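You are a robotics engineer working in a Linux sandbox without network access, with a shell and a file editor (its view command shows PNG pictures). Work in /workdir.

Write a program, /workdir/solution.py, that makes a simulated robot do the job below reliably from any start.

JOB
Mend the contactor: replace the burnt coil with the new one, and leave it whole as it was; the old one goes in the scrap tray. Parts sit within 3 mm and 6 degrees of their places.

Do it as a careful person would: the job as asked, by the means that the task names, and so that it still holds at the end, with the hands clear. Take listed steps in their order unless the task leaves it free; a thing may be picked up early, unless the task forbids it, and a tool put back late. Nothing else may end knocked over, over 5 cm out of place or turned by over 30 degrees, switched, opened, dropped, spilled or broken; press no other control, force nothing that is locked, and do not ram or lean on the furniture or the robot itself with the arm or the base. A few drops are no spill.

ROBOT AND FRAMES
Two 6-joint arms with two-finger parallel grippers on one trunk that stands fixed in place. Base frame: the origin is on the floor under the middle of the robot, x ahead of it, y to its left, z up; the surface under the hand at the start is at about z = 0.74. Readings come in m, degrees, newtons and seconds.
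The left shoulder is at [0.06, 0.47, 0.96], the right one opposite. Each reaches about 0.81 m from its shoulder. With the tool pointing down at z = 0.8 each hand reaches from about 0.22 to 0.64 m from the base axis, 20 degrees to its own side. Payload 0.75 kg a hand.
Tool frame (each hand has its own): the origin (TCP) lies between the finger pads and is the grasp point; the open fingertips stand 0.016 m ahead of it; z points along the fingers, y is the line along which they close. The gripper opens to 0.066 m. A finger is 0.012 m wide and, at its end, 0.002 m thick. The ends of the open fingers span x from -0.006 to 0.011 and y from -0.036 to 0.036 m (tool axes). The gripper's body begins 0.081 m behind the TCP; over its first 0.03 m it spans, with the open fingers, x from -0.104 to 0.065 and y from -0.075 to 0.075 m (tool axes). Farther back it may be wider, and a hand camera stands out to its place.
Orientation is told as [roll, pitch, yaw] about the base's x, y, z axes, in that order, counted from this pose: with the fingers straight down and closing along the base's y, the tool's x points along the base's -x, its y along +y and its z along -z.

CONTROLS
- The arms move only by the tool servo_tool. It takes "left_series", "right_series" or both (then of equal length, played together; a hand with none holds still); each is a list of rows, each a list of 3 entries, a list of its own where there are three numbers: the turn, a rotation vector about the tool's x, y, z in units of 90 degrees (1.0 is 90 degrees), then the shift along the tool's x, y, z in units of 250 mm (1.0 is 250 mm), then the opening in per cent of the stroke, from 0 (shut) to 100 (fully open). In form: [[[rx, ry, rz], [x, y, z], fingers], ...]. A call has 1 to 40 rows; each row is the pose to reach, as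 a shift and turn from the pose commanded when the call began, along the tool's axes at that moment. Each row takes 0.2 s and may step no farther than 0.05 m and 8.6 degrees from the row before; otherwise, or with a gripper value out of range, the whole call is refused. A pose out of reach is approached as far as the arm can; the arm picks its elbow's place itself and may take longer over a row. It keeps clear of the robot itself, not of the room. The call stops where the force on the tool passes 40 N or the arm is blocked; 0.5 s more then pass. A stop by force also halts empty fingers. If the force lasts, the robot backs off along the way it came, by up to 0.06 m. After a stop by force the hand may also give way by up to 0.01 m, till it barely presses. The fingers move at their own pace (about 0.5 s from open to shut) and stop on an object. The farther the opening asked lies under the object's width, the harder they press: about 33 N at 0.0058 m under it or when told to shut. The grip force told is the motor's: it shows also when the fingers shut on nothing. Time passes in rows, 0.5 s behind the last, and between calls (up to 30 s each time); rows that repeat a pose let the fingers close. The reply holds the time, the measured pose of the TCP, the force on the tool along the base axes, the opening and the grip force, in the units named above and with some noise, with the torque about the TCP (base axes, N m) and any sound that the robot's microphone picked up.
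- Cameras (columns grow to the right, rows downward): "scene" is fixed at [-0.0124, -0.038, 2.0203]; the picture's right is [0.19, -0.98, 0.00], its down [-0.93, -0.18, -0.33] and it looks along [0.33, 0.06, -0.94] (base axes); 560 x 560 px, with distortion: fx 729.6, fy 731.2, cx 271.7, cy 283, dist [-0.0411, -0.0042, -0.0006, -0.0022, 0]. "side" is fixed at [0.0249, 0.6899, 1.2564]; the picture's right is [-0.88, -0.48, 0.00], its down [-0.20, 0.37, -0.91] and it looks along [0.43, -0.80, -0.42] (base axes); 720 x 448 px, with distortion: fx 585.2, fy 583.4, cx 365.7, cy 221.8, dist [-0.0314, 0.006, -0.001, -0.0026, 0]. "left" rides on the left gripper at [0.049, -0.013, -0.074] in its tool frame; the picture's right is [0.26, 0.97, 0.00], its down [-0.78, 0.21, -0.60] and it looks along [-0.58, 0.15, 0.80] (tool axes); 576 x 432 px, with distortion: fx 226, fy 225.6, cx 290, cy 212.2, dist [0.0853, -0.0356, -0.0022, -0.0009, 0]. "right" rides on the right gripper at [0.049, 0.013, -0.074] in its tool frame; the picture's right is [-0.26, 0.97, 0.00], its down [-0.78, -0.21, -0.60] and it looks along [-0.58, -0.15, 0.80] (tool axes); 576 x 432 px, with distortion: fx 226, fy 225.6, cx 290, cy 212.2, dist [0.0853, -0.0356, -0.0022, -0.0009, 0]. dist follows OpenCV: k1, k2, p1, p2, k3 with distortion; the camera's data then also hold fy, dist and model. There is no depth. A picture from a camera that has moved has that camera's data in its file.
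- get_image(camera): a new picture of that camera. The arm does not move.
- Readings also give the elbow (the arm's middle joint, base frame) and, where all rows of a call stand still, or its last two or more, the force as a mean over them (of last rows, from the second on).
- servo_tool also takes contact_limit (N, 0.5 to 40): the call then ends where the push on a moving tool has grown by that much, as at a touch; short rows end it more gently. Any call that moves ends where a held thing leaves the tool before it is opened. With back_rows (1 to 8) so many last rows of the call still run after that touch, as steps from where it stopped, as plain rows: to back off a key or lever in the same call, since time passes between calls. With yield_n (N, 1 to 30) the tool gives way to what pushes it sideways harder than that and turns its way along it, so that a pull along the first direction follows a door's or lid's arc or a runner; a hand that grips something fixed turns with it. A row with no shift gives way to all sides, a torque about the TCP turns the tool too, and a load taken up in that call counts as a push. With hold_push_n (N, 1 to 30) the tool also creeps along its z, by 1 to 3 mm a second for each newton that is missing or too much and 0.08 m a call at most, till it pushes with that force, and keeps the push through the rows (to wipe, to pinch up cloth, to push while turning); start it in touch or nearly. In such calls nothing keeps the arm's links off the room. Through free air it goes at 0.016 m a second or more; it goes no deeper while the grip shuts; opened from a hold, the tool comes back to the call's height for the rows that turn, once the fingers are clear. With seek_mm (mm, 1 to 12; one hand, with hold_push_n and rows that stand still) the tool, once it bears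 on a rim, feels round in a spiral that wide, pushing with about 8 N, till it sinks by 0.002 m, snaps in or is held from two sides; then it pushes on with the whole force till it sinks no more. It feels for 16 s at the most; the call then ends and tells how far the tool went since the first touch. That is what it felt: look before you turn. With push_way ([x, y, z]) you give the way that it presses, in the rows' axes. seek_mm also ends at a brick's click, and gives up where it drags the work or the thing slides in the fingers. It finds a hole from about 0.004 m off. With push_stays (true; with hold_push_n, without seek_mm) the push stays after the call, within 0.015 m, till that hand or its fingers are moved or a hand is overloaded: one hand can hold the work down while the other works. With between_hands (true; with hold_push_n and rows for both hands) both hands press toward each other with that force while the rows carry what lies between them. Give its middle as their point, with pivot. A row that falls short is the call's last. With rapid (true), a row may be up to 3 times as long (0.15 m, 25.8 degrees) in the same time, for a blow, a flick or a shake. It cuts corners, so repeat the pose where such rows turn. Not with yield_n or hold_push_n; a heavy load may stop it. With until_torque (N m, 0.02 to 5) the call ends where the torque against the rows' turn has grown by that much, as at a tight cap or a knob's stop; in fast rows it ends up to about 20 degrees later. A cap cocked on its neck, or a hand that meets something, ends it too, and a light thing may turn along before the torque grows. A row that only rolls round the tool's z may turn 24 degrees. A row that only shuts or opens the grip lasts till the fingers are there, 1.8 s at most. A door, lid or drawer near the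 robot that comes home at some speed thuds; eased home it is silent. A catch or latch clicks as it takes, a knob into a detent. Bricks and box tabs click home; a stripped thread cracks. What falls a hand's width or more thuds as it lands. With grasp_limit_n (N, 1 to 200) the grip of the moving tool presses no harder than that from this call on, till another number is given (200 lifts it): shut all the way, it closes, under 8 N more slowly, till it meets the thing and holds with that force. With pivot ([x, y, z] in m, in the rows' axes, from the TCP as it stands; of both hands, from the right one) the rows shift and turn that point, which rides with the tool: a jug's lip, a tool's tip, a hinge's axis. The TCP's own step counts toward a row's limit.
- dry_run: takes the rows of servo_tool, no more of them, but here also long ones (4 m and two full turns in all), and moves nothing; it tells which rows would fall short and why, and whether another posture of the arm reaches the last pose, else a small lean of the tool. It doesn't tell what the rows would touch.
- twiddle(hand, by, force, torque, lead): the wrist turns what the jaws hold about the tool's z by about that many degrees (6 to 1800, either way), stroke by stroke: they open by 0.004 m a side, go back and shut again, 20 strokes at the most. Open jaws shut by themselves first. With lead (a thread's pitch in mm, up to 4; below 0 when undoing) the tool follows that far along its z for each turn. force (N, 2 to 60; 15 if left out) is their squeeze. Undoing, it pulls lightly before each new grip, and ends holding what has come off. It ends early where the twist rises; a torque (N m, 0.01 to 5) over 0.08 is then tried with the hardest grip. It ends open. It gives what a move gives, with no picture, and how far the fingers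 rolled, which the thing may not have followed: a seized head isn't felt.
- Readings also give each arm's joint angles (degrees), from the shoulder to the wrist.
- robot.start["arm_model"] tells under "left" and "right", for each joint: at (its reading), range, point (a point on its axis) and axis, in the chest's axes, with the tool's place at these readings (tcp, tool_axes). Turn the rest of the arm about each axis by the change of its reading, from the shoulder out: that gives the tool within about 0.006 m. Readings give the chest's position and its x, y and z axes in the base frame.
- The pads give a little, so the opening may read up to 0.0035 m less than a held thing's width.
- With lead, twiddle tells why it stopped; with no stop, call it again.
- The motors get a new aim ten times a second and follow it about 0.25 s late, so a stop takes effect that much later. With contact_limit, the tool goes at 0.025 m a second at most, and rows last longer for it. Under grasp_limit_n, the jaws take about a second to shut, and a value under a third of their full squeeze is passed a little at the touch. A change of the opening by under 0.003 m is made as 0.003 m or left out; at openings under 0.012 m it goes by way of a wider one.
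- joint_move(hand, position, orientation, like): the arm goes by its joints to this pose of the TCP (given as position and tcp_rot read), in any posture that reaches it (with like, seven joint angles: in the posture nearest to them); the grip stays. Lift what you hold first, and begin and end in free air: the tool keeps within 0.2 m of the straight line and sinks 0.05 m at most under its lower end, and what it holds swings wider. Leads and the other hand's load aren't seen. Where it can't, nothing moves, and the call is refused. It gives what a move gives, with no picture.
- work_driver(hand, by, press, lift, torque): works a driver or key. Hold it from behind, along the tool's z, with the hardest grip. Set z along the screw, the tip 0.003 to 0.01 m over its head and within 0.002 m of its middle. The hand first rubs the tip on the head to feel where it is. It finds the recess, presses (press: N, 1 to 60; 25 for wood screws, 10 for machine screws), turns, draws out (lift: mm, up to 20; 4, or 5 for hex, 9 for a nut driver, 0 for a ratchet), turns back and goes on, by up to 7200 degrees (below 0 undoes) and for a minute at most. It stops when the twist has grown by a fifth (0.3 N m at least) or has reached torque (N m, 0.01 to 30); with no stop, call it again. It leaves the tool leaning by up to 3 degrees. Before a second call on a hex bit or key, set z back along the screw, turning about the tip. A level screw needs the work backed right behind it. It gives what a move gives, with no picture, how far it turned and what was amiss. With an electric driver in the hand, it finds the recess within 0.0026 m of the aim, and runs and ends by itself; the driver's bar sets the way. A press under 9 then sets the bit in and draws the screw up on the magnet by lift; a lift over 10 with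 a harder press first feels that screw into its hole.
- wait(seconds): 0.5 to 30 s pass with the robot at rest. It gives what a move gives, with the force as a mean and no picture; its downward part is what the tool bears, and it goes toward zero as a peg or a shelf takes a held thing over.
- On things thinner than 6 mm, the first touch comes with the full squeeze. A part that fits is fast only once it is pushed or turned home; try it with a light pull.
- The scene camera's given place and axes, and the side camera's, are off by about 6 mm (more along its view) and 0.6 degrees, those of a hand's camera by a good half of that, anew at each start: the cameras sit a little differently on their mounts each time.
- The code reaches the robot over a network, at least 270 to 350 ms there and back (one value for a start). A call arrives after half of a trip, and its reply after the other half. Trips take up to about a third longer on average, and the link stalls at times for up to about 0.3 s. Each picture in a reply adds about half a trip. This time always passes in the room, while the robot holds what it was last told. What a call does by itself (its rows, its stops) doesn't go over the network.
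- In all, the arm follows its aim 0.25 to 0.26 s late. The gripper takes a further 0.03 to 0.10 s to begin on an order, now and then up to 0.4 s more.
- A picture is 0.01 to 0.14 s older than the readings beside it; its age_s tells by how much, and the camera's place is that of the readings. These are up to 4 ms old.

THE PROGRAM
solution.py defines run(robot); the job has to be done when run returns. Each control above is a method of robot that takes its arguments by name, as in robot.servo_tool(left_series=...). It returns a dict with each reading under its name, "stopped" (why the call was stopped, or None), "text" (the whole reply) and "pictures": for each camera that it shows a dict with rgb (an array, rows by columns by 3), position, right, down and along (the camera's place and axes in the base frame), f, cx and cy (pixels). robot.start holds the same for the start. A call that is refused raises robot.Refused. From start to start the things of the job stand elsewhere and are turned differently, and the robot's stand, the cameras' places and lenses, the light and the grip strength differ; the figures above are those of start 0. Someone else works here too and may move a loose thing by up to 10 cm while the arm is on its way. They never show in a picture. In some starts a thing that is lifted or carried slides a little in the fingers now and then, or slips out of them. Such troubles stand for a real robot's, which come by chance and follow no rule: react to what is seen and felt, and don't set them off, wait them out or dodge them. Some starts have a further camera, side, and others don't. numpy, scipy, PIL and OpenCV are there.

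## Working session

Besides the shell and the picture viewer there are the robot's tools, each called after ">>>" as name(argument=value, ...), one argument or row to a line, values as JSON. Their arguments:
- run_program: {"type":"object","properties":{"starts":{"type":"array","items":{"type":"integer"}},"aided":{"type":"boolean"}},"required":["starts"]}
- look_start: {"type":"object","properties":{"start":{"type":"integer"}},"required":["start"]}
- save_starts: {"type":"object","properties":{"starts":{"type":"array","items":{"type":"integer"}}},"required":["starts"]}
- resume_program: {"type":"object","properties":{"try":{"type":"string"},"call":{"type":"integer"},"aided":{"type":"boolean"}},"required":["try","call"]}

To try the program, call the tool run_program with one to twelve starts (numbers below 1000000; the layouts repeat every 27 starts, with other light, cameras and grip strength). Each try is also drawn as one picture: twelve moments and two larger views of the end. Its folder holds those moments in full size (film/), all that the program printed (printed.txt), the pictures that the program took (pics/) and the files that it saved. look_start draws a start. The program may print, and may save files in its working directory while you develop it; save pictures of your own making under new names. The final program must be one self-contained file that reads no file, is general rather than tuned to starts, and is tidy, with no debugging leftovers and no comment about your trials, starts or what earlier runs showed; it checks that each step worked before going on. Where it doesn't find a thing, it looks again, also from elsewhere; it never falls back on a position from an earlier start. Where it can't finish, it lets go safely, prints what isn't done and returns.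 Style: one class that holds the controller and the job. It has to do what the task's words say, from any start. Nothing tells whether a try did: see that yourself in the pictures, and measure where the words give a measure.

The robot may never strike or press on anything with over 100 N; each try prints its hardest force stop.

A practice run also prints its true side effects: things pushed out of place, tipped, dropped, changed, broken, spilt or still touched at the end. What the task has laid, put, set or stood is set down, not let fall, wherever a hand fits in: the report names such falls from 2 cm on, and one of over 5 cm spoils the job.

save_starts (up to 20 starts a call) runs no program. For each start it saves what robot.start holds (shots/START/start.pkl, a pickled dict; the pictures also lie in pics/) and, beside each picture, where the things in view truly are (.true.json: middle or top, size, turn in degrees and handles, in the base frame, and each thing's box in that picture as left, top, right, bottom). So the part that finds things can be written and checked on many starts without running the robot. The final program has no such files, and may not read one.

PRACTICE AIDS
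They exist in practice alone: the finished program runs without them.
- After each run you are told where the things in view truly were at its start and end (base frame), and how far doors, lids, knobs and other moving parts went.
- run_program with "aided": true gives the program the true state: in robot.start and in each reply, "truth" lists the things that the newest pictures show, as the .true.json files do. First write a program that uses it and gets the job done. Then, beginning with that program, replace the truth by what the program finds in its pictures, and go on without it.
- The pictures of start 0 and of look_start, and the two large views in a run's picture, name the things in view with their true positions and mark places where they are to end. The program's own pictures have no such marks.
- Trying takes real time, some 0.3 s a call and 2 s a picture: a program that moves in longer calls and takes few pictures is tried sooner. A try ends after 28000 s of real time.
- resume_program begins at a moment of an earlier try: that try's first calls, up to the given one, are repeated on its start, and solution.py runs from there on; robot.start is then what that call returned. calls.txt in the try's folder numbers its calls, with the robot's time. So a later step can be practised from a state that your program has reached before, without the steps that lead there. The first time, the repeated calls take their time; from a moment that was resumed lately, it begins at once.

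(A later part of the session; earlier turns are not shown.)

```bash
cd /workdir; cat src/d_job.py | sed -n 420,930p
```

```text
                slid = (middle_of(name, found.poses[name]) - middle_of(name, guess)) * (1 - UP)
                spin = rotvec_of(found.poses[name] @ inverse(guess)) * UP
                found.at = shift(slid) @ about(place, spin) @ guess
                fits.append(found)
        return sorted(fits, key=lambda found: -found.evidence)

    def hover(self, place, height=0.0):
        """Bring the nearer hand over a place at that height. Gives its view and the doubt about it."""
        arm = self.arms[int(place[1] < 0)]
        way = place[:2] - arm.shoulder[:2]
        lean = np.arctan2(max(norm(way) - 0.45, 0), 0.32)
        self.make_way(arm)
        self.travel(arm, shift([*place[:2], TABLE + height]) @ turn("z", np.arctan2(way[1], way[0]))
                    @ turn("y", np.pi - lean) @ shift((arm.lengths[2] - 0.32 / np.cos(lean)) * UP))
        view = self.hand_view(arm)
        if "base" in self.things:
            with suppress(RuntimeError):
                self.see_base(arm, view)
        return view, self.doubt(arm)

    def look_on_table(self, place, name):
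        """Look for a thing round a place. Gives a score, lower off the bare table, and the pose."""
        faces = dict(base=1, tray=1, cover=6, carrier=6).get(name, 5)  # the rest look alike upside down
        view, doubt = self.hover(place)
        for found in self.search(view, name, doubt, faces):
            clutter = look_up(self.backdrop, middle_of(name, found.at)) - self.backdrop.min()
            if found.score - 10 * clutter > GOOD_FIT and found.size > LEAST_SIZE:
                return found.score - 10 * clutter, found.at
        return 0, None

    def fit_perched(self, view, doubt, place, name):
        """Fit a part in any of the ways in which it may have come to rest on or against other things."""
        ground, others = self.ground(0), self.others(name)
        dice = np.random.default_rng(int(self.reading["time"]))
        perches = perches_of(name, self.seat_of(name), (20, 25, 25, 40), ground, dice)
        for spot in sightings(view, colour_map(view), name, self.others(name, "tray"), 3):
            if norm((spot - place)[:2]) < 0.12:
                perches += perches_of(name, shift(spot), (10, 10, 180, 55), ground, dice)
        twists = np.vstack([doubt, spread(shift(place), (4, 4, 4), (4, 4, 3))])
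        found = fit(view, [{name: at} for at in perches], others, twists, 1)
        for _ in range(2 if found else 0):
            twists = spread(shift(middle_of(name, found.poses[name])), [10] * 3, [4] * 3)
            found = fit(view, [found.poses], others, twists, 300) or found
        return found

    def look_aslant(self, place, name):
        """Look round a place for a part in, on or against other things. Gives a score and the pose."""
        view, doubt = self.hover(place, 50 * MM)
        colours, ground, seen = colour_map(view), self.ground(6 * MM), [(0, None)]
        seated, perched = self.fit_in_seat(view, name), self.fit_perched(view, doubt, place, name)
        for found, bonus in ((seated, 0.12), (perched, 0)):  # a fit in the seat is seldom a chance match
            if found and found.size > LEAST_SIZE and wears_its_colours(view, colours, name, found.poses):
                seen.append((found.score + bonus, found.poses[name]))
        score, at = max(seen, key=itemgetter(0))
        if score > SURE_FIT and look_up(ground, apply(at, BODIES[name].points)).max() < TABLE + MM:
            return self.look_on_table(middle_of(name, at), name)  # with nothing to lean on, it lies flat
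        return score, at

    def find(self, name):
        """Look for a thing at hints, then all over, asking less of its best fit with each look."""
        last, best = self.lost.get(name), (0, None)
        hints = [middle_of(name, found.at) for found in self.search(self.scene_view(), name)]
        hints[1:1] = [] if last is None else [middle_of(name, last)]
        looks = [(self.look_on_table, place) for place in hints + SWEEP]
        if last is not None and name != "tray":
            looks.insert(len(hints), (self.look_aslant, middle_of(name, last)))
            looks.insert(0 if self.is_over_base(name, last, 30 * MM) else len(hints) + 1,
                         (self.look_aslant, middle_of(name, self.seat_of(name))))
        for count, (look, place) in enumerate(looks):
            score, at = best = max(best, look(place, name), key=itemgetter(0))
            if score > max(FINE_FIT - 0.04 * count, GOOD_FIT if name == "tray" else SURE_FIT):
                self.things[name] = nearest_like(name, at, at if last is None else last)
                return
        raise RuntimeError(f"the {name} was not found")

    def see_neighbours(self, name):
        """Look whether other loose things have been moved up to a part."""
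        view, doubt = self.hover(middle_of(name, self.things[name]))
        for other, at in self.others(name).items():
            for found in [] if self.is_over_base(other, at) else self.search(view, other, doubt)[:1]:
                moved = misfit(other, found.at, at)[0] > 10 * MM
                if moved and found.score > SURE_FIT and found.size > LEAST_SIZE:
                    self.things[other] = nearest_like(other, found.at, at)

    def map_table(self, view):
        """Map the mat round the contactor, and allow for whatever may rise beyond the bare table."""
        base, regions = self.things["base"][:3, 3], cv2.connectedComponents(mat_in(view, self.things))[1]
        self.mat = regions == look_up(regions, base)
        bare = cv2.morphologyEx(on_map(view, colour_map(view) == "beige"), cv2.MORPH_OPEN, disc(8))
        bare = cv2.morphologyEx(bare | self.mat, cv2.MORPH_CLOSE, disc(8)) > 0
        beyond = ~in_sight(view, project(view, MAP_POINTS))
        for arm in self.arms:  # past the picture's edge, trust the hands' cameras, less their error
            first = view_of(self.robot.start["pictures"][arm.side])
            self.mat |= beyond & (distance_from(mat_in(first, {}) == 0) > 30 * MM)
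        clutter = np.minimum(2 * distance_from(bare | self.mat), 15 * MM)
        rise = np.maximum(hidden_heights(bare, view.camera[:3, 3], base[0]), clutter)
        rise[MAP_POINTS[..., 0] < TRUNK_REACH] = TRUNK_HEIGHT
        self.backdrop = (TABLE + rise).astype(np.float32)

    def survey(self):
        """Calibrate the hands' cameras, find the things and map the table."""
        for arm in self.arms:
            self.calibrate(arm, self.robot.start["pictures"][arm.side])
        view = self.scene_view()
        for name in ("base", "tray", "new coil"):
            fits = self.search(view, name)
            if fits and fits[0].score > GOOD_FIT:
                self.things[name] = fits[0].at
            else:
                self.find(name)
            if name == "base":
                self.things.update({part: self.seat_of(part) for part, _ in STEPS[:4]})
        self.map_table(view)
        return True

    # ------------------------------------------------------------ planning

    def seat_of(self, name):
        return raised(self.things["base"], BODIES[name].seat)

    def is_seated(self, name):
        distance, angle = misfit(name, self.things[name], self.seat_of(name))
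        return name != "base" and distance < 3.2 * MM and angle < 4 * DEG

    def is_over_base(self, name, at, margin=0.0):
        offset = apply(inverse(self.things["base"]), middle_of(name, at)[None])[0]
        return (np.abs(offset) < BODIES["base"].half + margin)[:2].all()

    def is_at(self, name, where):
        """Whether a part was last seen in its seat, aside or in the tray."""
        if where == "seat":
            return self.is_seated(name) and name not in self.lost and (name != "cover" or self.latched)
        if where == "aside":
            return not self.is_over_base(name, self.things[name])
        spot = apply(inverse(self.things["tray"]) @ self.things[name], hull_of(name))
        return np.abs(spot[:, :2]).max() < 53 * MM and spot[:, 2].min() < TRAY_FLOOR + 4 * MM

    def free_spots(self, name, rests):
        """Poses for a part on the free mat, with a cost for those that are cramped or far off."""
        taken = ~self.mat | (self.ground(6 * MM, name) > TABLE + MM)
        for missing in self.lost.keys() - self.things.keys():
            taken |= norm((MAP_POINTS - self.lost[missing][:3, 3])[..., :2]) < 0.09
        room = distance_from(taken)
        places = MAP_POINTS[::10, ::10][room[::10, ::10] > 30 * MM]
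        spots = (shift(places)[:, None] @ rests.reshape(-1, 4, 4)).reshape(-1, 4, 4)
        gap = look_up(room, apply(spots, BODIES[name].points[::12])).min(1)
        way = norm(spots[:, :2, 3] - self.things["base"][:2, 3])
        cost = (np.maximum(55 * MM - gap, 0) / (20 * MM)) ** 2 + 3 * way
        return spots[gap > 18 * MM], cost[gap > 18 * MM]

    def goals(self, name, where):
        """Poses in which a part may end up, with their costs."""
        if where == "aside":
            axes = pose(rotvec_of(self.things["base"]))
            spots, costs = self.free_spots(name, axes @ turn("z", [0, np.pi / 2]))
            costs += 5 * np.abs(spots[:, :, 0] @ axes[:, 1])  # crosswise only where room is short
            far = np.min([norm(spots[:, :2, 3] - arm.shoulder[:2]) for arm in self.arms], 0) - 0.44
            central = 0.14 - np.abs(spots[:, 1, 3])  # the middle is kept free for handing parts over
            return spots, costs + 15 * np.maximum(far, 0) + 10 * np.maximum(central, 0)
        if where == "tray":
            poses = raised(self.things["tray"], TRAY_FLOOR) @ rests_of(name).reshape(-1, 4, 4)
            return poses, 4.0 * (poses[:, 2, 2] < 0.5)
        return self.seat_of(name)[None], np.zeros(1)

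    def costs(self, arm, tools, openings, without=None):
        """The cost of each tool pose, with the fingers that far open; infinite where it fails."""
        span = norm(tools[..., :3, 3] - arm.offset - arm.lengths[2] * tools[..., :3, 2] - arm.shoulder)
        lean = np.arccos(np.clip(-tools[..., 2, 2], -1, 1))
        able = (span < 0.57) & (span > 0.27) & (lean < 56 * DEG) & (np.abs(tools[..., 2, 1]) < 0.4)
        costs, tools, span, lean = np.full(able.shape, np.inf), tools[able], span[able], lean[able]
        if able.any():
            _, shoulder, _, _, wrist, roll = self.joints(arm, tools).T / DEG
            limited = (shoulder > -13) | (wrist > 116) | (wrist < 20) | (np.abs(roll) > 160)
            snug = np.broadcast_to(openings, able.shape)[able]
            blocked, grazing, brushing, cramped, tight = (
                clearance(self.ground(margin * MM, without), tools, points) < 0.5 * MM
                for margin, points in ((0, hand_points(snug, 0)), (0, hand_points(snug)), (14, PALM),
                                       (6, hand_points(snug)), (14, hand_points(STROKE))))
            stretch = np.maximum(span - 0.51, 0) / 0.025
            strain = (lean / (25 * DEG)) ** 2 + stretch ** 3 + (roll / 180) ** 2
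            risk = 30 * grazing + 20 * brushing + 3 * cramped + tight
            costs[able] = np.where(limited | blocked, np.inf, strain + risk)
        return costs

    def efforts(self, arm, name, places, grasps):
        """The cost of each grasp (columns) on the part at each place (rows)."""
        return np.vstack([self.costs(arm, some[:, None] @ grasps, width_in(name, grasps) + SLACK, name)
                          for some in np.array_split(places, len(places) // 200 + 1)])

    def refuge(self, arm):
        """A pose on the mat for the held part, upright if may be, and not where it just went wrong."""
        self.mat &= norm((MAP_POINTS - self.held(arm)[:3, 3])[..., :2]) > 10 * MM
        for fall in (6 * MM, 15 * MM):  # the fingertips may meet the mat before the part does
            for rests in rests_of(arm.holds):
                spots, costs = self.free_spots(arm.holds, rests)
                costs += self.efforts(arm, arm.holds, raised(spots, fall), inverse(arm.grip)[None])[:, 0]
                if np.isfinite(costs).any():
                    return spots[costs.argmin()]
        raise RuntimeError(f"there is no room to set down the {arm.holds}")

    def plan(self, name, where):
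        """The next move of a part toward its place: the arm, the grasp, the goal and its kind.

        Where no one grasp serves well at both ends, the part stops on the mat and is taken anew. A
        fallen part may have to stand on end before that, and even first be turned as it lies.
        """
        def efforts(places, grasps):
            return np.array([self.efforts(arm, name, places, grasps) for arm in self.arms])

        start, grasps, rests = self.things[name][None], grasps_of(name, where == "seat"), rests_of(name)
        grasps = grasps[np.minimum((start @ grasps)[:, 2, 2], grasps[:, 2, 2]) < -0.5]
        takes = grasps @ CANTS[:, None]
        picks = np.array([efforts(start, some) + cost for some, cost in zip(takes, (0, 15, 15))])
        cants, picks = picks.argmin(0), picks.min(0)
        ends, end_costs = self.goals(name, where)
        drops = efforts(ends, grasps) + end_costs[:, None]
        if where == "seat":
            drops += 12 * (grasps[:, 2, 2] > -np.cos(32 * DEG))
        costs = picks + drops
        for stands, bearable in ((rests[0], 7), (rests[1:3], np.inf), (rests[3:], np.inf)):
            if costs.min(initial=np.inf) < bearable:
                break
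            spots, spot_costs = self.free_spots(name, stands)
            keep = np.argsort(spot_costs + 20 * np.abs(spots[:, 1, 3]))[:1500]
            stops = efforts(spots[keep], grasps)
            onward = (stops + drops.min(1, initial=np.inf)[:, None]).min((0, 2)) + spot_costs[keep] + 3
            drops = stops + onward[:, None]
            if (picks + drops).min(initial=np.inf) < costs.min(initial=np.inf):
                costs, ends, where = picks + drops, spots[keep], "aside"
        if not np.isfinite(costs).any():
            self.lose(name, "can't be taken as it lies")
        side, end, grasp = np.unravel_index(costs.argmin(), costs.shape)
        return self.arms[side], takes[cants[side, 0, grasp], grasp], ends[end], where

    def plan_shove(self, name):
        """The push that best frees a part: the arm, the tool's pose by the part and the move, or None."""
        at, shape, grasps = self.things[name], BODIES[name], grasps_of(name, False)
        core, best = apply(at, 0.9 * shape.points + 0.1 * shape.middle), (np.inf, None)
        foot = apply(at, hull_of(name))[:, 2].min()
        for way, tools in pushes_of(name, at):
            moves = shift(np.outer(np.arange(0, 101, 10) * MM, way))
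            hits = (look_up(self.ground(0, name), apply(moves, core)) > foot + 2 * MM).sum(1)
            takes = np.min([self.efforts(arm, name, moves @ at, grasps) for arm in self.arms], (0, 2))
            worth = (np.maximum.accumulate(hits) <= hits[0]) & (norm(moves[:, :3, 3]) > 25 * MM)
            ends = np.where(worth, 3 * takes + 10 * norm(moves[:, :3, 3]), np.inf)
            for arm in self.arms:
                along = np.maximum.accumulate(self.costs(arm, moves[:, None] @ tools, 0, name))
                costs = self.costs(arm, tools, 0) + along + ends[:, None]
                if costs.min() < best[0]:
                    move, tool = np.unravel_index(costs.argmin(), costs.shape)
                    best = costs.min(), (arm, inverse(at) @ tools[tool], shift(6 * MM * way) @ moves[move])
        return best[1]

    # ------------------------------------------------------------ handling

    def approach(self, arm, name, grasp):
        """Bring the open fingers just over a part, looking at it on the way."""
        planned = self.things[name]
        self.travel(arm, raised(planned @ grasp @ shift(-30 * MM * UP), 30 * MM))
        for look in range(4):
            self.see(arm, name)
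            distance, angle = misfit(name, self.things[name], planned)
            if distance > 20 * MM or angle > 12 * DEG:
                raise RuntimeError(f"the {name} does not lie as was thought")
            at = self.things[name]
            goal, way = at @ grasp, way_out(at, grasp)
            gap = (self.tool(arm) - goal)[:3, 3]
            if look and norm(gap - gap[2] * way) < 4 * MM:
                break
            depth = apply(at, hull_of(name))[:, 2].max() - apply(goal, hand_points(STROKE))[:, 2].min()
            self.settle(arm, raised(goal, depth + 7 * MM, way), 3)

    def feel_for_mat(self, arm, name, goal):
        """Fix the tool's height by touch, beside a part too slim to show how far away it is."""
        if self.descend(arm, raised(goal, -25 * MM), 5 * MM):
            self.relax(arm)
            height = clearance(self.ground(0, name), self.tool(arm), hand_points(self.width(arm)))
            arm.offset = arm.offset - min(height, 8 * MM) * UP
        self.glide(arm, raised(goal, 4 * MM))

    def pick(self, arm, name, grasp):
        """Take hold of a part, and check by the fingers' width that it is held."""
        self.approach(arm, name, grasp)
        goal, way = self.things[name] @ grasp, way_out(self.things[name], grasp)
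        if clearance(self.ground(14 * MM, name), goal, hand_points(STROKE)) < 0:
            self.set_fingers(arm, width_in(name, grasp) + SLACK)
        if name == "armature" and name in self.lost and not self.is_over_base(name, self.things[name]):
            self.feel_for_mat(arm, name, goal)
        if self.descend(arm, raised(goal, 1.5 * MM, way), 6 * MM, way) or self.settle(arm, goal, 1.5, 4):
            height = (self.tool(arm) - goal)[2, 3]
            if height > 6 * MM:
                self.lose(name, "does not let the fingers down beside it")
            self.relax(arm)
            self.glide(arm, raised(goal, height + 2 * MM, way))
        self.set_fingers(arm, 0)
        excess, canted = self.width(arm) - width_in(name, grasp) + MM, np.abs(grasp[:3, 1]).max() < 0.99
        if not -3 * MM < excess < (7 if canted else 3) * MM:
            self.lose(name, "is not between the fingers")
        arm.holds, arm.grip = name, inverse(self.tool(arm)) @ self.things.pop(name)
        self.lost.pop(name, None)
        self.misses[name] = 0
        self.latched &= name != "cover"
        if canted and excess > 2 * MM:
            raise RuntimeError(f"the {name} is wedged askew in the fingers")
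        arm.grip = squared(name, arm.grip)

    def shove(self, name, arm, push, move):
        """Slide a part along the mat with shut fingers; it then has to be looked for."""
        self.misses[name] = 0
        self.make_way(arm)
        self.travel(arm, raised(self.things[name] @ push, 45 * MM))
        self.see(arm, name)
        goal = self.things[name] @ push
        self.set_fingers(arm, 0)
        self.settle(arm, raised(goal, 36 * MM), 3)
        if self.descend(arm, goal, 6 * MM):
            self.relax(arm)
            goal = raised(self.tool(arm), 3 * MM)
            self.glide(arm, goal)
        self.glide(arm, move @ goal, 6 * MM, free=False)
        self.things[name] = move @ self.things[name]
        self.lose(name, "had to be pushed into the open")

    def release(self, arm):
        """Let go of a part that rests on something, and rise to where the camera sees it."""
        self.relax(arm)
        self.things[arm.holds], arm.holds = self.held(arm), None
        self.set_fingers(arm, self.width(arm) + SLACK)
        self.glide(arm, raised(self.tool(arm), 38 * MM))
        self.set_fingers(arm, STROKE)

    def set_down(self, arm, goal, in_tray=False):
        """Lower the held part until the mat or the tray bears it, let go and look at it."""
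        name = arm.holds
        self.travel(arm, goal @ inverse(arm.grip))
        view = self.hand_view(arm)
        self.see_grip(arm, view)
        if in_tray:
            before = self.things["tray"]
            self.see_loose(arm, view, "tray")
            goal = self.things["tray"] @ inverse(before) @ goal
        tool = goal @ inverse(arm.grip)
        self.settle(arm, raised(tool, 8 * MM), 4)
        if not self.descend(arm, raised(tool, -24 * MM), 4 * MM):
            raise RuntimeError(f"nothing bears the {name}")
        self.release(arm)
        arm.offset = arm.offset + (middle_of(name, goal) - middle_of(name, self.things[name])) * UP
        self.things[name] = goal
        self.see_loose(arm, self.hand_view(arm), name)

    def abandon(self, arm):
        """Lay the held part on whatever is beneath it."""
        name, tool = arm.holds, self.tool(arm)
        self.descend(arm, raised(tool, TABLE - 20 * MM - tool[2, 3]), 6 * MM)
        self.release(arm)
        self.lose(name, "had to be let go")

    def line_up(self, arm, seat):
        """Look and correct until the shoulder alone lowers the held part into its guides."""
        name, shape = arm.holds, BODIES[arm.holds]
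        foot, rim = hull_of(name)[::2], raised(seat, shape.rim - shape.seat)
        for look in range(5):
            view = self.hand_view(arm)
            if not self.see_grip(arm, view, 0.1 if name == "armature" else 0):
                raise RuntimeError(f"the {name} can't be made out in the hand")
            self.see_base(arm, view)
            gap = (self.held(arm) - rim)[2, 3]
            miss = apply(inverse(rim) @ self.swung(arm, self.tool(arm), -gap) @ arm.grip, foot) - foot
            aligned = np.abs(miss[:, :2]).max() < (0.6 + 0.25 * look) * MM and np.ptp(miss[:, 2]) < 3 * MM
            if aligned and gap < 9 * MM:
                break
            over = self.swung(arm, rim @ inverse(arm.grip), gap if 3 * MM < gap < 7 * MM else 5 * MM)
            self.settle(arm, over, 1.2 if gap < 10 * MM else 2, tries=4)
        entered = self.swung(arm, self.tool(arm), (rim - self.held(arm))[2, 3] - 4 * MM)
        self.follow(arm, [self.joints(arm, entered)], free=False)

    def sink(self, arm, seat):
        """Lower the held part, circling under light pressure where it lands on a rim; True if home."""
        shape, tool = BODIES[arm.holds], seat @ inverse(arm.grip)
        circle = turn("z", np.arange(12) * np.pi / 6)[:, :3, 0]
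        height = (self.tool(arm) - tool)[2, 3]
        landed = height > shape.rim - shape.seat - 2.5 * MM
        for radius, leeway in np.array([(1.5, 3), (1.8, 4), (2.4, 4), (2.7, 4)]) * MM:
            if landed:
                self.relax(arm)
                ring = shift(radius * circle) @ raised(tool, height - 4.5 * MM)
                self.follow(arm, self.joints(arm, ring), free=False)
            self.descend(arm, raised(tool, -8 * MM), 4.5 * MM)
            height = (self.tool(arm) - tool)[2, 3]
            landed = height > leeway
            if not landed:
                return True
        return False

    def insert(self, arm, seat):
        """Put the held part into its seat, let go and look at it."""
        name, shape = arm.holds, BODIES[arm.holds]
        self.glide(arm, raised(self.tool(arm), 20 * MM))
        self.see_grip(arm, self.hand_view(arm))
        self.travel(arm, seat @ inverse(arm.grip))
        for _ in range(3):
            self.line_up(arm, seat)
            if self.sink(arm, seat):
                self.release(arm)
                self.see_seated(arm, name)
                return
            self.relax(arm)
            self.glide(arm, raised(seat @ inverse(arm.grip), shape.rim - shape.seat + 12 * MM), 6 * MM)
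        raise RuntimeError(f"the {name} does not go in")

    def press_home(self, arm):
        """Push on the middle of the cover with shut fingers until it is heard to snap in."""
        over = self.tool(arm)
        top = apply(self.things["cover"], 2 * BODIES["cover"].middle[None])
        touching = shift((top - apply(over, FINGERTIP[None]))[0]) @ over
        self.set_fingers(arm, 0)
        self.settle(arm, raised(touching, 7 * MM), 4)
        for depth in np.arange(3, 46, 3) * MM:
            if not self.latched and self.push(arm) < 31:
                strayed = (self.tool(arm) - touching)[:3, 3] * (1 - UP)
                self.glide(arm, shift(-depth * UP - strayed) @ touching, 4 * MM, free=False)
        self.relax(arm)
        self.glide(arm, over)
        self.set_fingers(arm, STROKE)
        if not self.latched:
            raise RuntimeError("the cover does not snap in")

    # ------------------------------------------------------------ the whole

    def advance(self, name, where):
        """Make the next move that takes a part toward its place; True once it is seen to be there."""
        for thing in (name, "tray") if where == "tray" else (name,):
            if thing not in self.things:
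                self.find(thing)
        if self.is_at(name, where):
            return True
        if self.misses[name] and not self.is_over_base(name, self.things[name]):
            self.see_neighbours(name)
            shove = self.misses[name] > 2 and self.plan_shove(name)
            if shove:
                self.shove(name, *shove)
        self.misses[name] += 1
        arm, grasp, goal, where = self.plan(name, where)
        self.make_way(arm)
        self.pick(arm, name, grasp)
        if where == "seat":
            self.insert(arm, goal)
            if name == "cover" and self.is_seated(name):
                self.press_home(arm)
        else:
            self.set_down(arm, goal, in_tray=where == "tray")
        return False

    def recover(self):
        """Get the hands empty and clear after a step that went wrong."""
        for arm in self.arms:
            if arm.parked:
                continue
            self.relax(arm)
            if not arm.holds:
                self.set_fingers(arm, self.width(arm) + SLACK)
            if self.tool(arm)[2, 3] < TABLE + 0.12:
                self.glide(arm, raised(self.tool(arm), 30 * MM))
            self.reckon_aim(arm)
            if arm.holds and self.mishaps > 4:
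                self.abandon(arm)
            elif arm.holds:
                with suppress(RuntimeError):
                    self.see_grip(arm, self.hand_view(arm))
                self.set_down(arm, self.refuge(arm))
            self.set_fingers(arm, STROKE)
        self.mishaps = 0

    def withdraw(self):
        for arm in self.arms:
            self.park(arm)
        return True

    def persist(self, step, *arguments):
        """Repeat a step until it reports success, clearing up after each mishap; False if in vain."""
        deadline = self.reading["time"] + PATIENCE
        for _ in range(12):
            try:
                if self.mishaps:
                    self.recover()
                if self.reading["time"] > deadline:
                    break
                if step(*arguments):
                    return True
            except Exception as trouble:  # whatever it is, the hands must end empty and clear
                print(f"Trouble: {trouble}.")
                self.mishaps += 1
        return False

    def mend(self):
        """Take the steps in turn; a part that is out of the contactor does not hold up the rest."""
        undone = list(STEPS)
        for name, where in STEPS if self.persist(self.survey) else ():
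            if self.persist(self.advance, name, where):
                undone.remove((name, where))
            elif where == "seat" or self.is_over_base(name, {**self.lost, **self.others()}[name]):
                break
        self.persist(self.withdraw)
        if undone:
            print("Not done:", ", ".join(f"{name} to {where}" for name, where in undone))


def run(robot):
    Mender(robot).mend()
```

```bash
cd /workdir; cat src/b_vision.py
```

```text
# ---------------------------------------------------------------- seeing

def disc(radius):
    return cv2.getStructuringElement(cv2.MORPH_ELLIPSE, (2 * radius + 1,) * 2)


def view_of(picture, camera=None):
    """A picture made ready for fitting; camera is its pose, if known better than it is given."""
    if camera is None:
        axes = np.column_stack([picture[key] for key in ("right", "down", "along")])
        camera = pose(Rotation.from_matrix(axes).as_rotvec(), picture["position"])
    rgb = np.asarray(picture["rgb"], np.float32)[..., :3]
    soft = cv2.GaussianBlur(rgb, (0, 0), 1.0) + 4
    greenness = np.log(soft[..., 1] ** 2 / (soft[..., 0] * soft[..., 2]))
    green = (greenness > 0.3) & (soft[..., 1] > np.maximum(soft[..., 0], 70))
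    if green.mean() > 0.02:
        rgb = rgb * (np.array(COLOURS["mat"]) / np.median(rgb[green], 0)).astype(np.float32)
    tone = np.sqrt(rgb + 8)
    view = SimpleNamespace(camera=camera, tone=tone, free=np.ones(rgb.shape[:2], np.uint8),
                           focal=np.array([picture["f"], picture.get("fy", picture["f"])]),
                           centre=np.array([picture["cx"], picture["cy"]]),
                           dist=np.array(picture.get("dist", np.zeros(5)), float))
    for key, blur in (("sharp", 0.7), ("blunt", 1.3)):
        smooth = cv2.GaussianBlur(tone, (0, 0), blur)
        slopes = [cv2.Sobel(smooth, -1, i, 1 - i, scale=1 / 8) for i in (1, 0)]
        steep = norm(np.dstack(slopes)) + 1e-6
        broad = cv2.morphologyEx(steep, cv2.MORPH_OPEN, disc(round(3 * blur + 0.5)))  # soft shadows
        setattr(view, key, [slope * (1 - broad / steep)[..., None] for slope in slopes])
    return view


def project(view, points):
    """The pixels at which the view shows these points."""
    local = (points - view.camera[:3, 3]) @ view.camera[:3, :3]
    x, y = np.moveaxis(local[..., :2] / np.maximum(local[..., 2:], MM), -1, 0)
    k1, k2, p1, p2, k3 = view.dist
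    r = np.minimum(x * x + y * y, 3.0)
    scale = 1 + r * (k1 + r * (k2 + r * k3))
    bent = np.stack([x * scale + 2 * p1 * x * y + p2 * (r + 2 * x * x),
                     y * scale + 2 * p2 * x * y + p1 * (r + 2 * y * y)], -1)
    return np.clip(bent * view.focal + view.centre, -5000, 5000)


def ground_point(view, pixel, height):
    """The point at this height that the view shows at the pixel."""
    lens = np.array([[view.focal[0], 0, view.centre[0]], [0, view.focal[1], view.centre[1]], UP])
    flat = cv2.undistortPoints(np.array([[pixel]], float), lens, view.dist).ravel()
    ray = view.camera[:3, :3] @ np.append(flat, 1)
    return view.camera[:3, 3] + ray * (height - view.camera[2, 3]) / ray[2]


def sample(image, pixels):
    """The picture's values at a 2-D array of pixel positions; zero outside it."""
    return cv2.remap(image, pixels.astype(np.float32), None, cv2.INTER_LINEAR)


def in_sight(view, pixels):
    inside = ((pixels > 3) & (pixels < np.array(view.free.shape[::-1]) - 4)).all(-1)
    column, row = np.moveaxis((pixels * inside[..., None]).round().astype(int), -1, 0)
    return inside & (view.free[row, column] > 0)


def fill_hull(image, pixels, value):
    hull = cv2.convexHull(pixels.round().astype(np.int32))
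    cv2.fillConvexPoly(image, hull, value)


def trace(eye, rays, things):
    """How far along each ray (1 is its length) the first thing lies, and that thing's tone."""
    depth, tone = np.full(len(rays), np.inf), np.tile(TONES["mat"], (len(rays), 1))
    for name, at in things.items():
        shape = BODIES[name]
        to_middle = middle_of(name, at) - eye
        near = np.flatnonzero(norm(np.cross(rays, to_middle)) < 1.05 * norm(shape.half) * norm(rays))
        start, ways = (eye - at[:3, 3]) @ at[:3, :3], (rays[near] @ at[:3, :3])[:, None] + 1e-12
        a, b = (shape.low - start) / ways, (shape.high - start) / ways
        enter, leave = np.minimum(a, b).max(2), np.maximum(a, b).min(2)
        enter[(enter > leave) | (enter < 0)] = np.inf
        first = np.flatnonzero(enter.min(1) < depth[near])
        hit = first, enter[first].argmin(1)
        flank = np.abs(at[2, np.minimum(a[hit], b[hit]).argmax(1)]) < 0.7
        depth[near[first]], tone[near[first]] = enter[hit], shape.tones[hit[1], flank.astype(int)]
    return depth, tone


def edges_at(view, points, ways, before, after):
    """Edge points in the picture, with the changes of tone that may show across each."""
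    pixels = project(view, points)
    along = project(view, points + ways * MM) - pixels
    normals = along[:, ::-1] * [-1, 1] / (norm(along)[:, None] + 1e-9)
    crease = norm(after - before) < 1.5
    step = np.where(crease[:, None], 1, after - before)
    hue = step - step.mean(1, keepdims=True)  # holds under any shade or glare
    metals = [(tone == TONES[metal]).all(1) for tone in (before, after) for metal in ("iron", "copper")]
    shiny = crease | np.any(metals, 0)
    steps = np.stack([step, np.where(norm(hue)[:, None] > 0.8, hue, step)]
                     + [np.where(shiny[:, None], grey, step) for grey in (-1, 1)], 2)
    return SimpleNamespace(points=points, pixels=pixels, normals=normals, crease=crease, ways=ways,
                           steps=(steps / np.linalg.norm(steps, axis=1, keepdims=True)).astype(np.float32),
                           weights=np.minimum(norm(along), 2) * np.where(crease, 0.35, 1))


def outline(view, moving, fixed):
    """The edges of the moving things that the view should show."""
    things, eye = {**fixed, **moving}, view.camera[:3, 3]
    points = np.vstack([apply(at, BODIES[name].points) for name, at in moving.items()])
    ways = np.vstack([BODIES[name].ways @ at[:3, :3].T for name, at in moving.items()])
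    seen = np.flatnonzero(in_sight(view, project(view, points)))
    rays = points[seen] - eye
    clear = (1 - trace(eye, rays, things)[0]) * norm(rays) < 0.5 * MM
    seen, rays = seen[clear], rays[clear]
    across = np.cross(rays, ways[seen])
    across *= (norm(rays) / (norm(across) + 1e-9) / view.focal[0])[:, None]
    beside = rays + np.multiply.outer([-1.6, -0.3, 0.3, 1.6], across)
    tones = trace(eye, beside.reshape(-1, 3), things)[1].reshape(4, -1, 3)
    plain = (norm(tones[3] - tones[0]) < 1.5) == (norm(tones[2] - tones[1]) < 1.5)
    return edges_at(view, points[seen[plain]], ways[seen[plain]], tones[0, plain], tones[3, plain])


def response(slopes, edges, pixels, pick=slice(None)):
    """How strongly the picture shows each edge (rows) at each of several pixels (columns)."""
    across = sum(sample(slope, pixels) * edges.normals[pick, None, i, None].astype(np.float32)
                 for i, slope in enumerate(slopes))
    return (across @ edges.steps[pick]).max(2)


def spread(at, turns, shifts):
    """Twists that tell how unsure a pose is, by the errors about and along its axes."""
    spins = at[:3, :3].T * np.array(turns)[:, None] * DEG
    slides = at[:3, :3].T * np.array(shifts)[:, None] * MM
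    return np.block([[spins, np.cross(at[:3, 3], spins)], [np.zeros((3, 3)), slides]])


def twisted(twist, point):
    """The correction of a pose that a small twist stands for, exact at the point."""
    return shift(np.cross(twist[..., :3], point) + twist[..., 3:]) @ about(point, twist[..., :3])


def flow(view, points, twists):
    """Pixel motion of the points (n x 2 x k) for one unit of each twist."""
    speeds = np.cross(twists[:, None, :3], points) + twists[:, None, 3:]
    return np.moveaxis(project(view, points + 0.01 * speeds) - project(view, points), 0, -1) * 100


def scan(view, edges, twists, tries):
    """Rough matches of the edges within their spread, as (evidence, amount of each twist)."""
    total = np.cumsum(edges.weights)
    pick = np.searchsorted(total, np.linspace(0, total[-1], 162)[1:-1])
    points = edges.points[pick]
    motion = flow(view, points, twists)
    drift = motion.mean(0)
    to_shift = np.linalg.pinv(drift)
    reach = np.clip(2.5 * norm(drift), 3, 50)
    axes = [np.arange(-np.ceil(r / 2), np.ceil(r / 2) + 1) * 2 for r in reach]
    shifts = np.stack(np.meshgrid(*axes), -1).reshape(-1, 2)
    slid = np.swapaxes(motion @ to_shift @ shifts.T, 1, 2)
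    draws = np.random.default_rng(0).normal(size=(tries, len(twists)))
    draws[0] = 0
    matches = []
    for amounts in draws - draws @ drift.T @ to_shift.T:
        pixels = project(view, apply(twisted(amounts @ twists, points.mean(0)), points))
        shown = np.clip(response(view.blunt, edges, pixels[:, None] + slid, pick) / 0.5, 0, 1).mean(0)
        moves = amounts + shifts @ to_shift.T
        evidence = shown - 0.25 - 0.005 * (moves ** 2).sum(1)
        matches.append((evidence.max() * total[-1], moves[evidence.argmax()]))
    return matches


def refine(view, edges_for, twists, amounts, point):
    """Pull the edges onto the picture's; edges_for gives them for a correction of the pose."""
    for radius in (5, 3, 2, 1.5):
        edges = edges_for(twisted(amounts @ twists, point))
        if len(edges.points) < 12:
            return None
        offsets = np.arange(-radius - 0.5, radius + 0.6, 0.25)
        shown = response(view.sharp, edges,
                         edges.pixels[:, None] + offsets[:, None] * edges.normals[:, None])
        shown, offsets, before, after = shown[:, 1:-1], offsets[1:-1], shown[:, :-2], shown[:, 2:]
        peaks = (shown >= before) & (shown > after)
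        appeal = peaks * np.sqrt(np.clip(shown, 0, 1)) * np.exp(-(offsets / radius) ** 2)
        best = np.arange(len(shown)), appeal.argmax(1)
        gaps = offsets[best[1]]
        strength = np.clip((shown[best] - 0.08) / 0.3, 0, 1) * (appeal[best] > 0)
        motion = np.einsum("ni,nik->nk", edges.normals, flow(view, edges.points, twists))
        change = np.zeros(len(twists))
        for _ in range(8):
            trust = edges.weights * strength / (1 + ((gaps - motion @ change) * 4 / radius) ** 2)
            change = np.linalg.solve((motion.T * trust) @ motion + 3 * np.eye(len(twists)),
                                     (motion.T * trust) @ gaps - 3 * amounts)
        amounts = amounts + change
    matched = strength * np.clip(2.5 - 2 * np.abs(gaps - motion @ change), 0, 1)
    score = np.average(matched, weights=edges.weights)
    return SimpleNamespace(correction=twisted(amounts @ twists, point), score=score,
                           size=edges.weights.sum(), surprise=norm(amounts),
                           evidence=(score - 0.4) * edges.weights.sum() - amounts @ amounts)


def best_match(view, models, twists, tries):
    """The best fit among several models, each a function that gives edges for a correction."""
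    rough = []
    for index, edges_for in enumerate(models):
        edges = edges_for(np.eye(4))
        if len(edges.points) >= 12:
            rough += [(evidence, index, amounts, edges.points.mean(0))
                      for evidence, amounts in scan(view, edges, twists, tries)]
    fits = []
    for _, index, amounts, point in sorted(rough, key=lambda match: -match[0])[:3 + len(rough) // 12]:
        found = refine(view, models[index], twists, amounts, point)
        if found:
            found.index = index
            fits.append(found)
    return max(fits, key=lambda found: found.evidence, default=None)


def fit(view, guesses, fixed, twists, tries):
    """Fit things to the view. Each guess holds the poses of things that move as one."""
    def moved(guess, correction):
        return {name: correction @ at for name, at in guess.items()}

    models = [lambda correction, guess=guess: outline(view, moved(guess, correction), fixed)
              for guess in guesses]
    found = best_match(view, models, twists, tries)
    if found:
        found.poses = moved(guesses[found.index], found.correction)
    return found


def best_of(fits, handicaps, least):
    """The fit that scores highest after its handicap; None if its own score is under the least."""
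    merits = [found.score - handicap if found else 0 for found, handicap in zip(fits, handicaps)]
    found = fits[np.argmax(merits)]
    return found if found and found.score > least else None


def yellowness(tones):
    return (tones[..., :2].mean(-1) - tones[..., 2]) / tones.mean(-1)


def likeliest(view, guesses, others):
    """Of guesses that differ only in their brass marks, the one that shows them; in doubt the first."""
    eye, votes = view.camera[:3, 3], 4.0 * (np.arange(len(guesses)) == 0)
    for index, guess in enumerate(guesses):
        for name, at in guess.items():
            marks = apply(at, BODIES[name].marks)
            pixels = project(view, marks)
            seen = in_sight(view, pixels) & (trace(eye, marks - eye, {**others, **guess})[0] > 0.997)
            facing = (eye - marks) @ at[:3, 2] > 0.12 * norm(eye - marks)
            column, row = pixels[seen & facing].round().astype(int).T
            limit = (yellowness(TONES["brass"]) + yellowness(BODIES[name].tones[0, 0])) / 2
            votes[index] += np.where(yellowness(view.tone[row, column]) > limit, 0.7, -0.3).sum()
    return guesses[votes.argmax()]


def colour_map(view):
    """The name of the nearest known colour at each pixel, whatever its shading."""
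    tone = cv2.GaussianBlur(view.tone, (0, 0), 0.7)
    misses = []
    for known in TONES.values():
        shade = tone @ known / (known @ known)
        misses.append(norm(tone - shade[..., None] * known) + 4 * np.maximum(np.abs(shade - 1) - 0.1, 0))
    return np.array(list(TONES))[np.argmin(misses, 0)]


def silhouette(view, things, margin):
    """The pixels that the things cover, and those within the margin of them."""
    mask = np.zeros(view.free.shape, np.uint8)
    for name, at in things.items():
        for box in corners(BODIES[name].low, BODIES[name].high):
            fill_hull(mask, project(view, apply(at, box)), 1)
    return cv2.dilate(mask, np.ones((2 * margin + 1,) * 2, np.uint8)) > 0


def wears_its_colours(view, colours, name, things):
    """Whether the view shows enough of a thing's colours where it was fitted."""
    shown = colours[silhouette(view, things, 0) & (view.free > 0)]
    return np.isin(shown, BODIES[name].colours).sum() > 0.25 * len(shown)


def sightings(view, colours, name, others, count):
    """Places on the table where the view shows the thing's colours in the midst of bare table."""
    shape = BODIES[name]
    like = np.isin(colours, shape.colours) & ~silhouette(view, others, 1) & (view.free > 0)
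    distance = norm(ground_point(view, view.centre, TABLE) - view.camera[:3, 3])
    size = np.sqrt(shape.half[0] * shape.half[1]) * view.focal[0] / distance
    inner, outer = (cv2.GaussianBlur(like.astype(np.float32), (0, 0), k * size) for k in (0.6, 1.6))
    bare = np.isin(colours, ("mat", "shade")) + 0.3 * (colours == "beige")
    around = cv2.GaussianBlur(bare.astype(np.float32), (0, 0), 1.6 * size)
    appeal = (inner - outer) * around
    places = []
    for _ in range(count):
        _, top, _, pixel = cv2.minMaxLoc(appeal)
        if top < 0.01:
            break
        places.append(ground_point(view, pixel, TABLE + 1.5 * shape.half[2]) * [1, 1, 0] + TABLE * UP)
        cv2.circle(appeal, pixel, int(1.5 * size), 0, -1)
    return places
```

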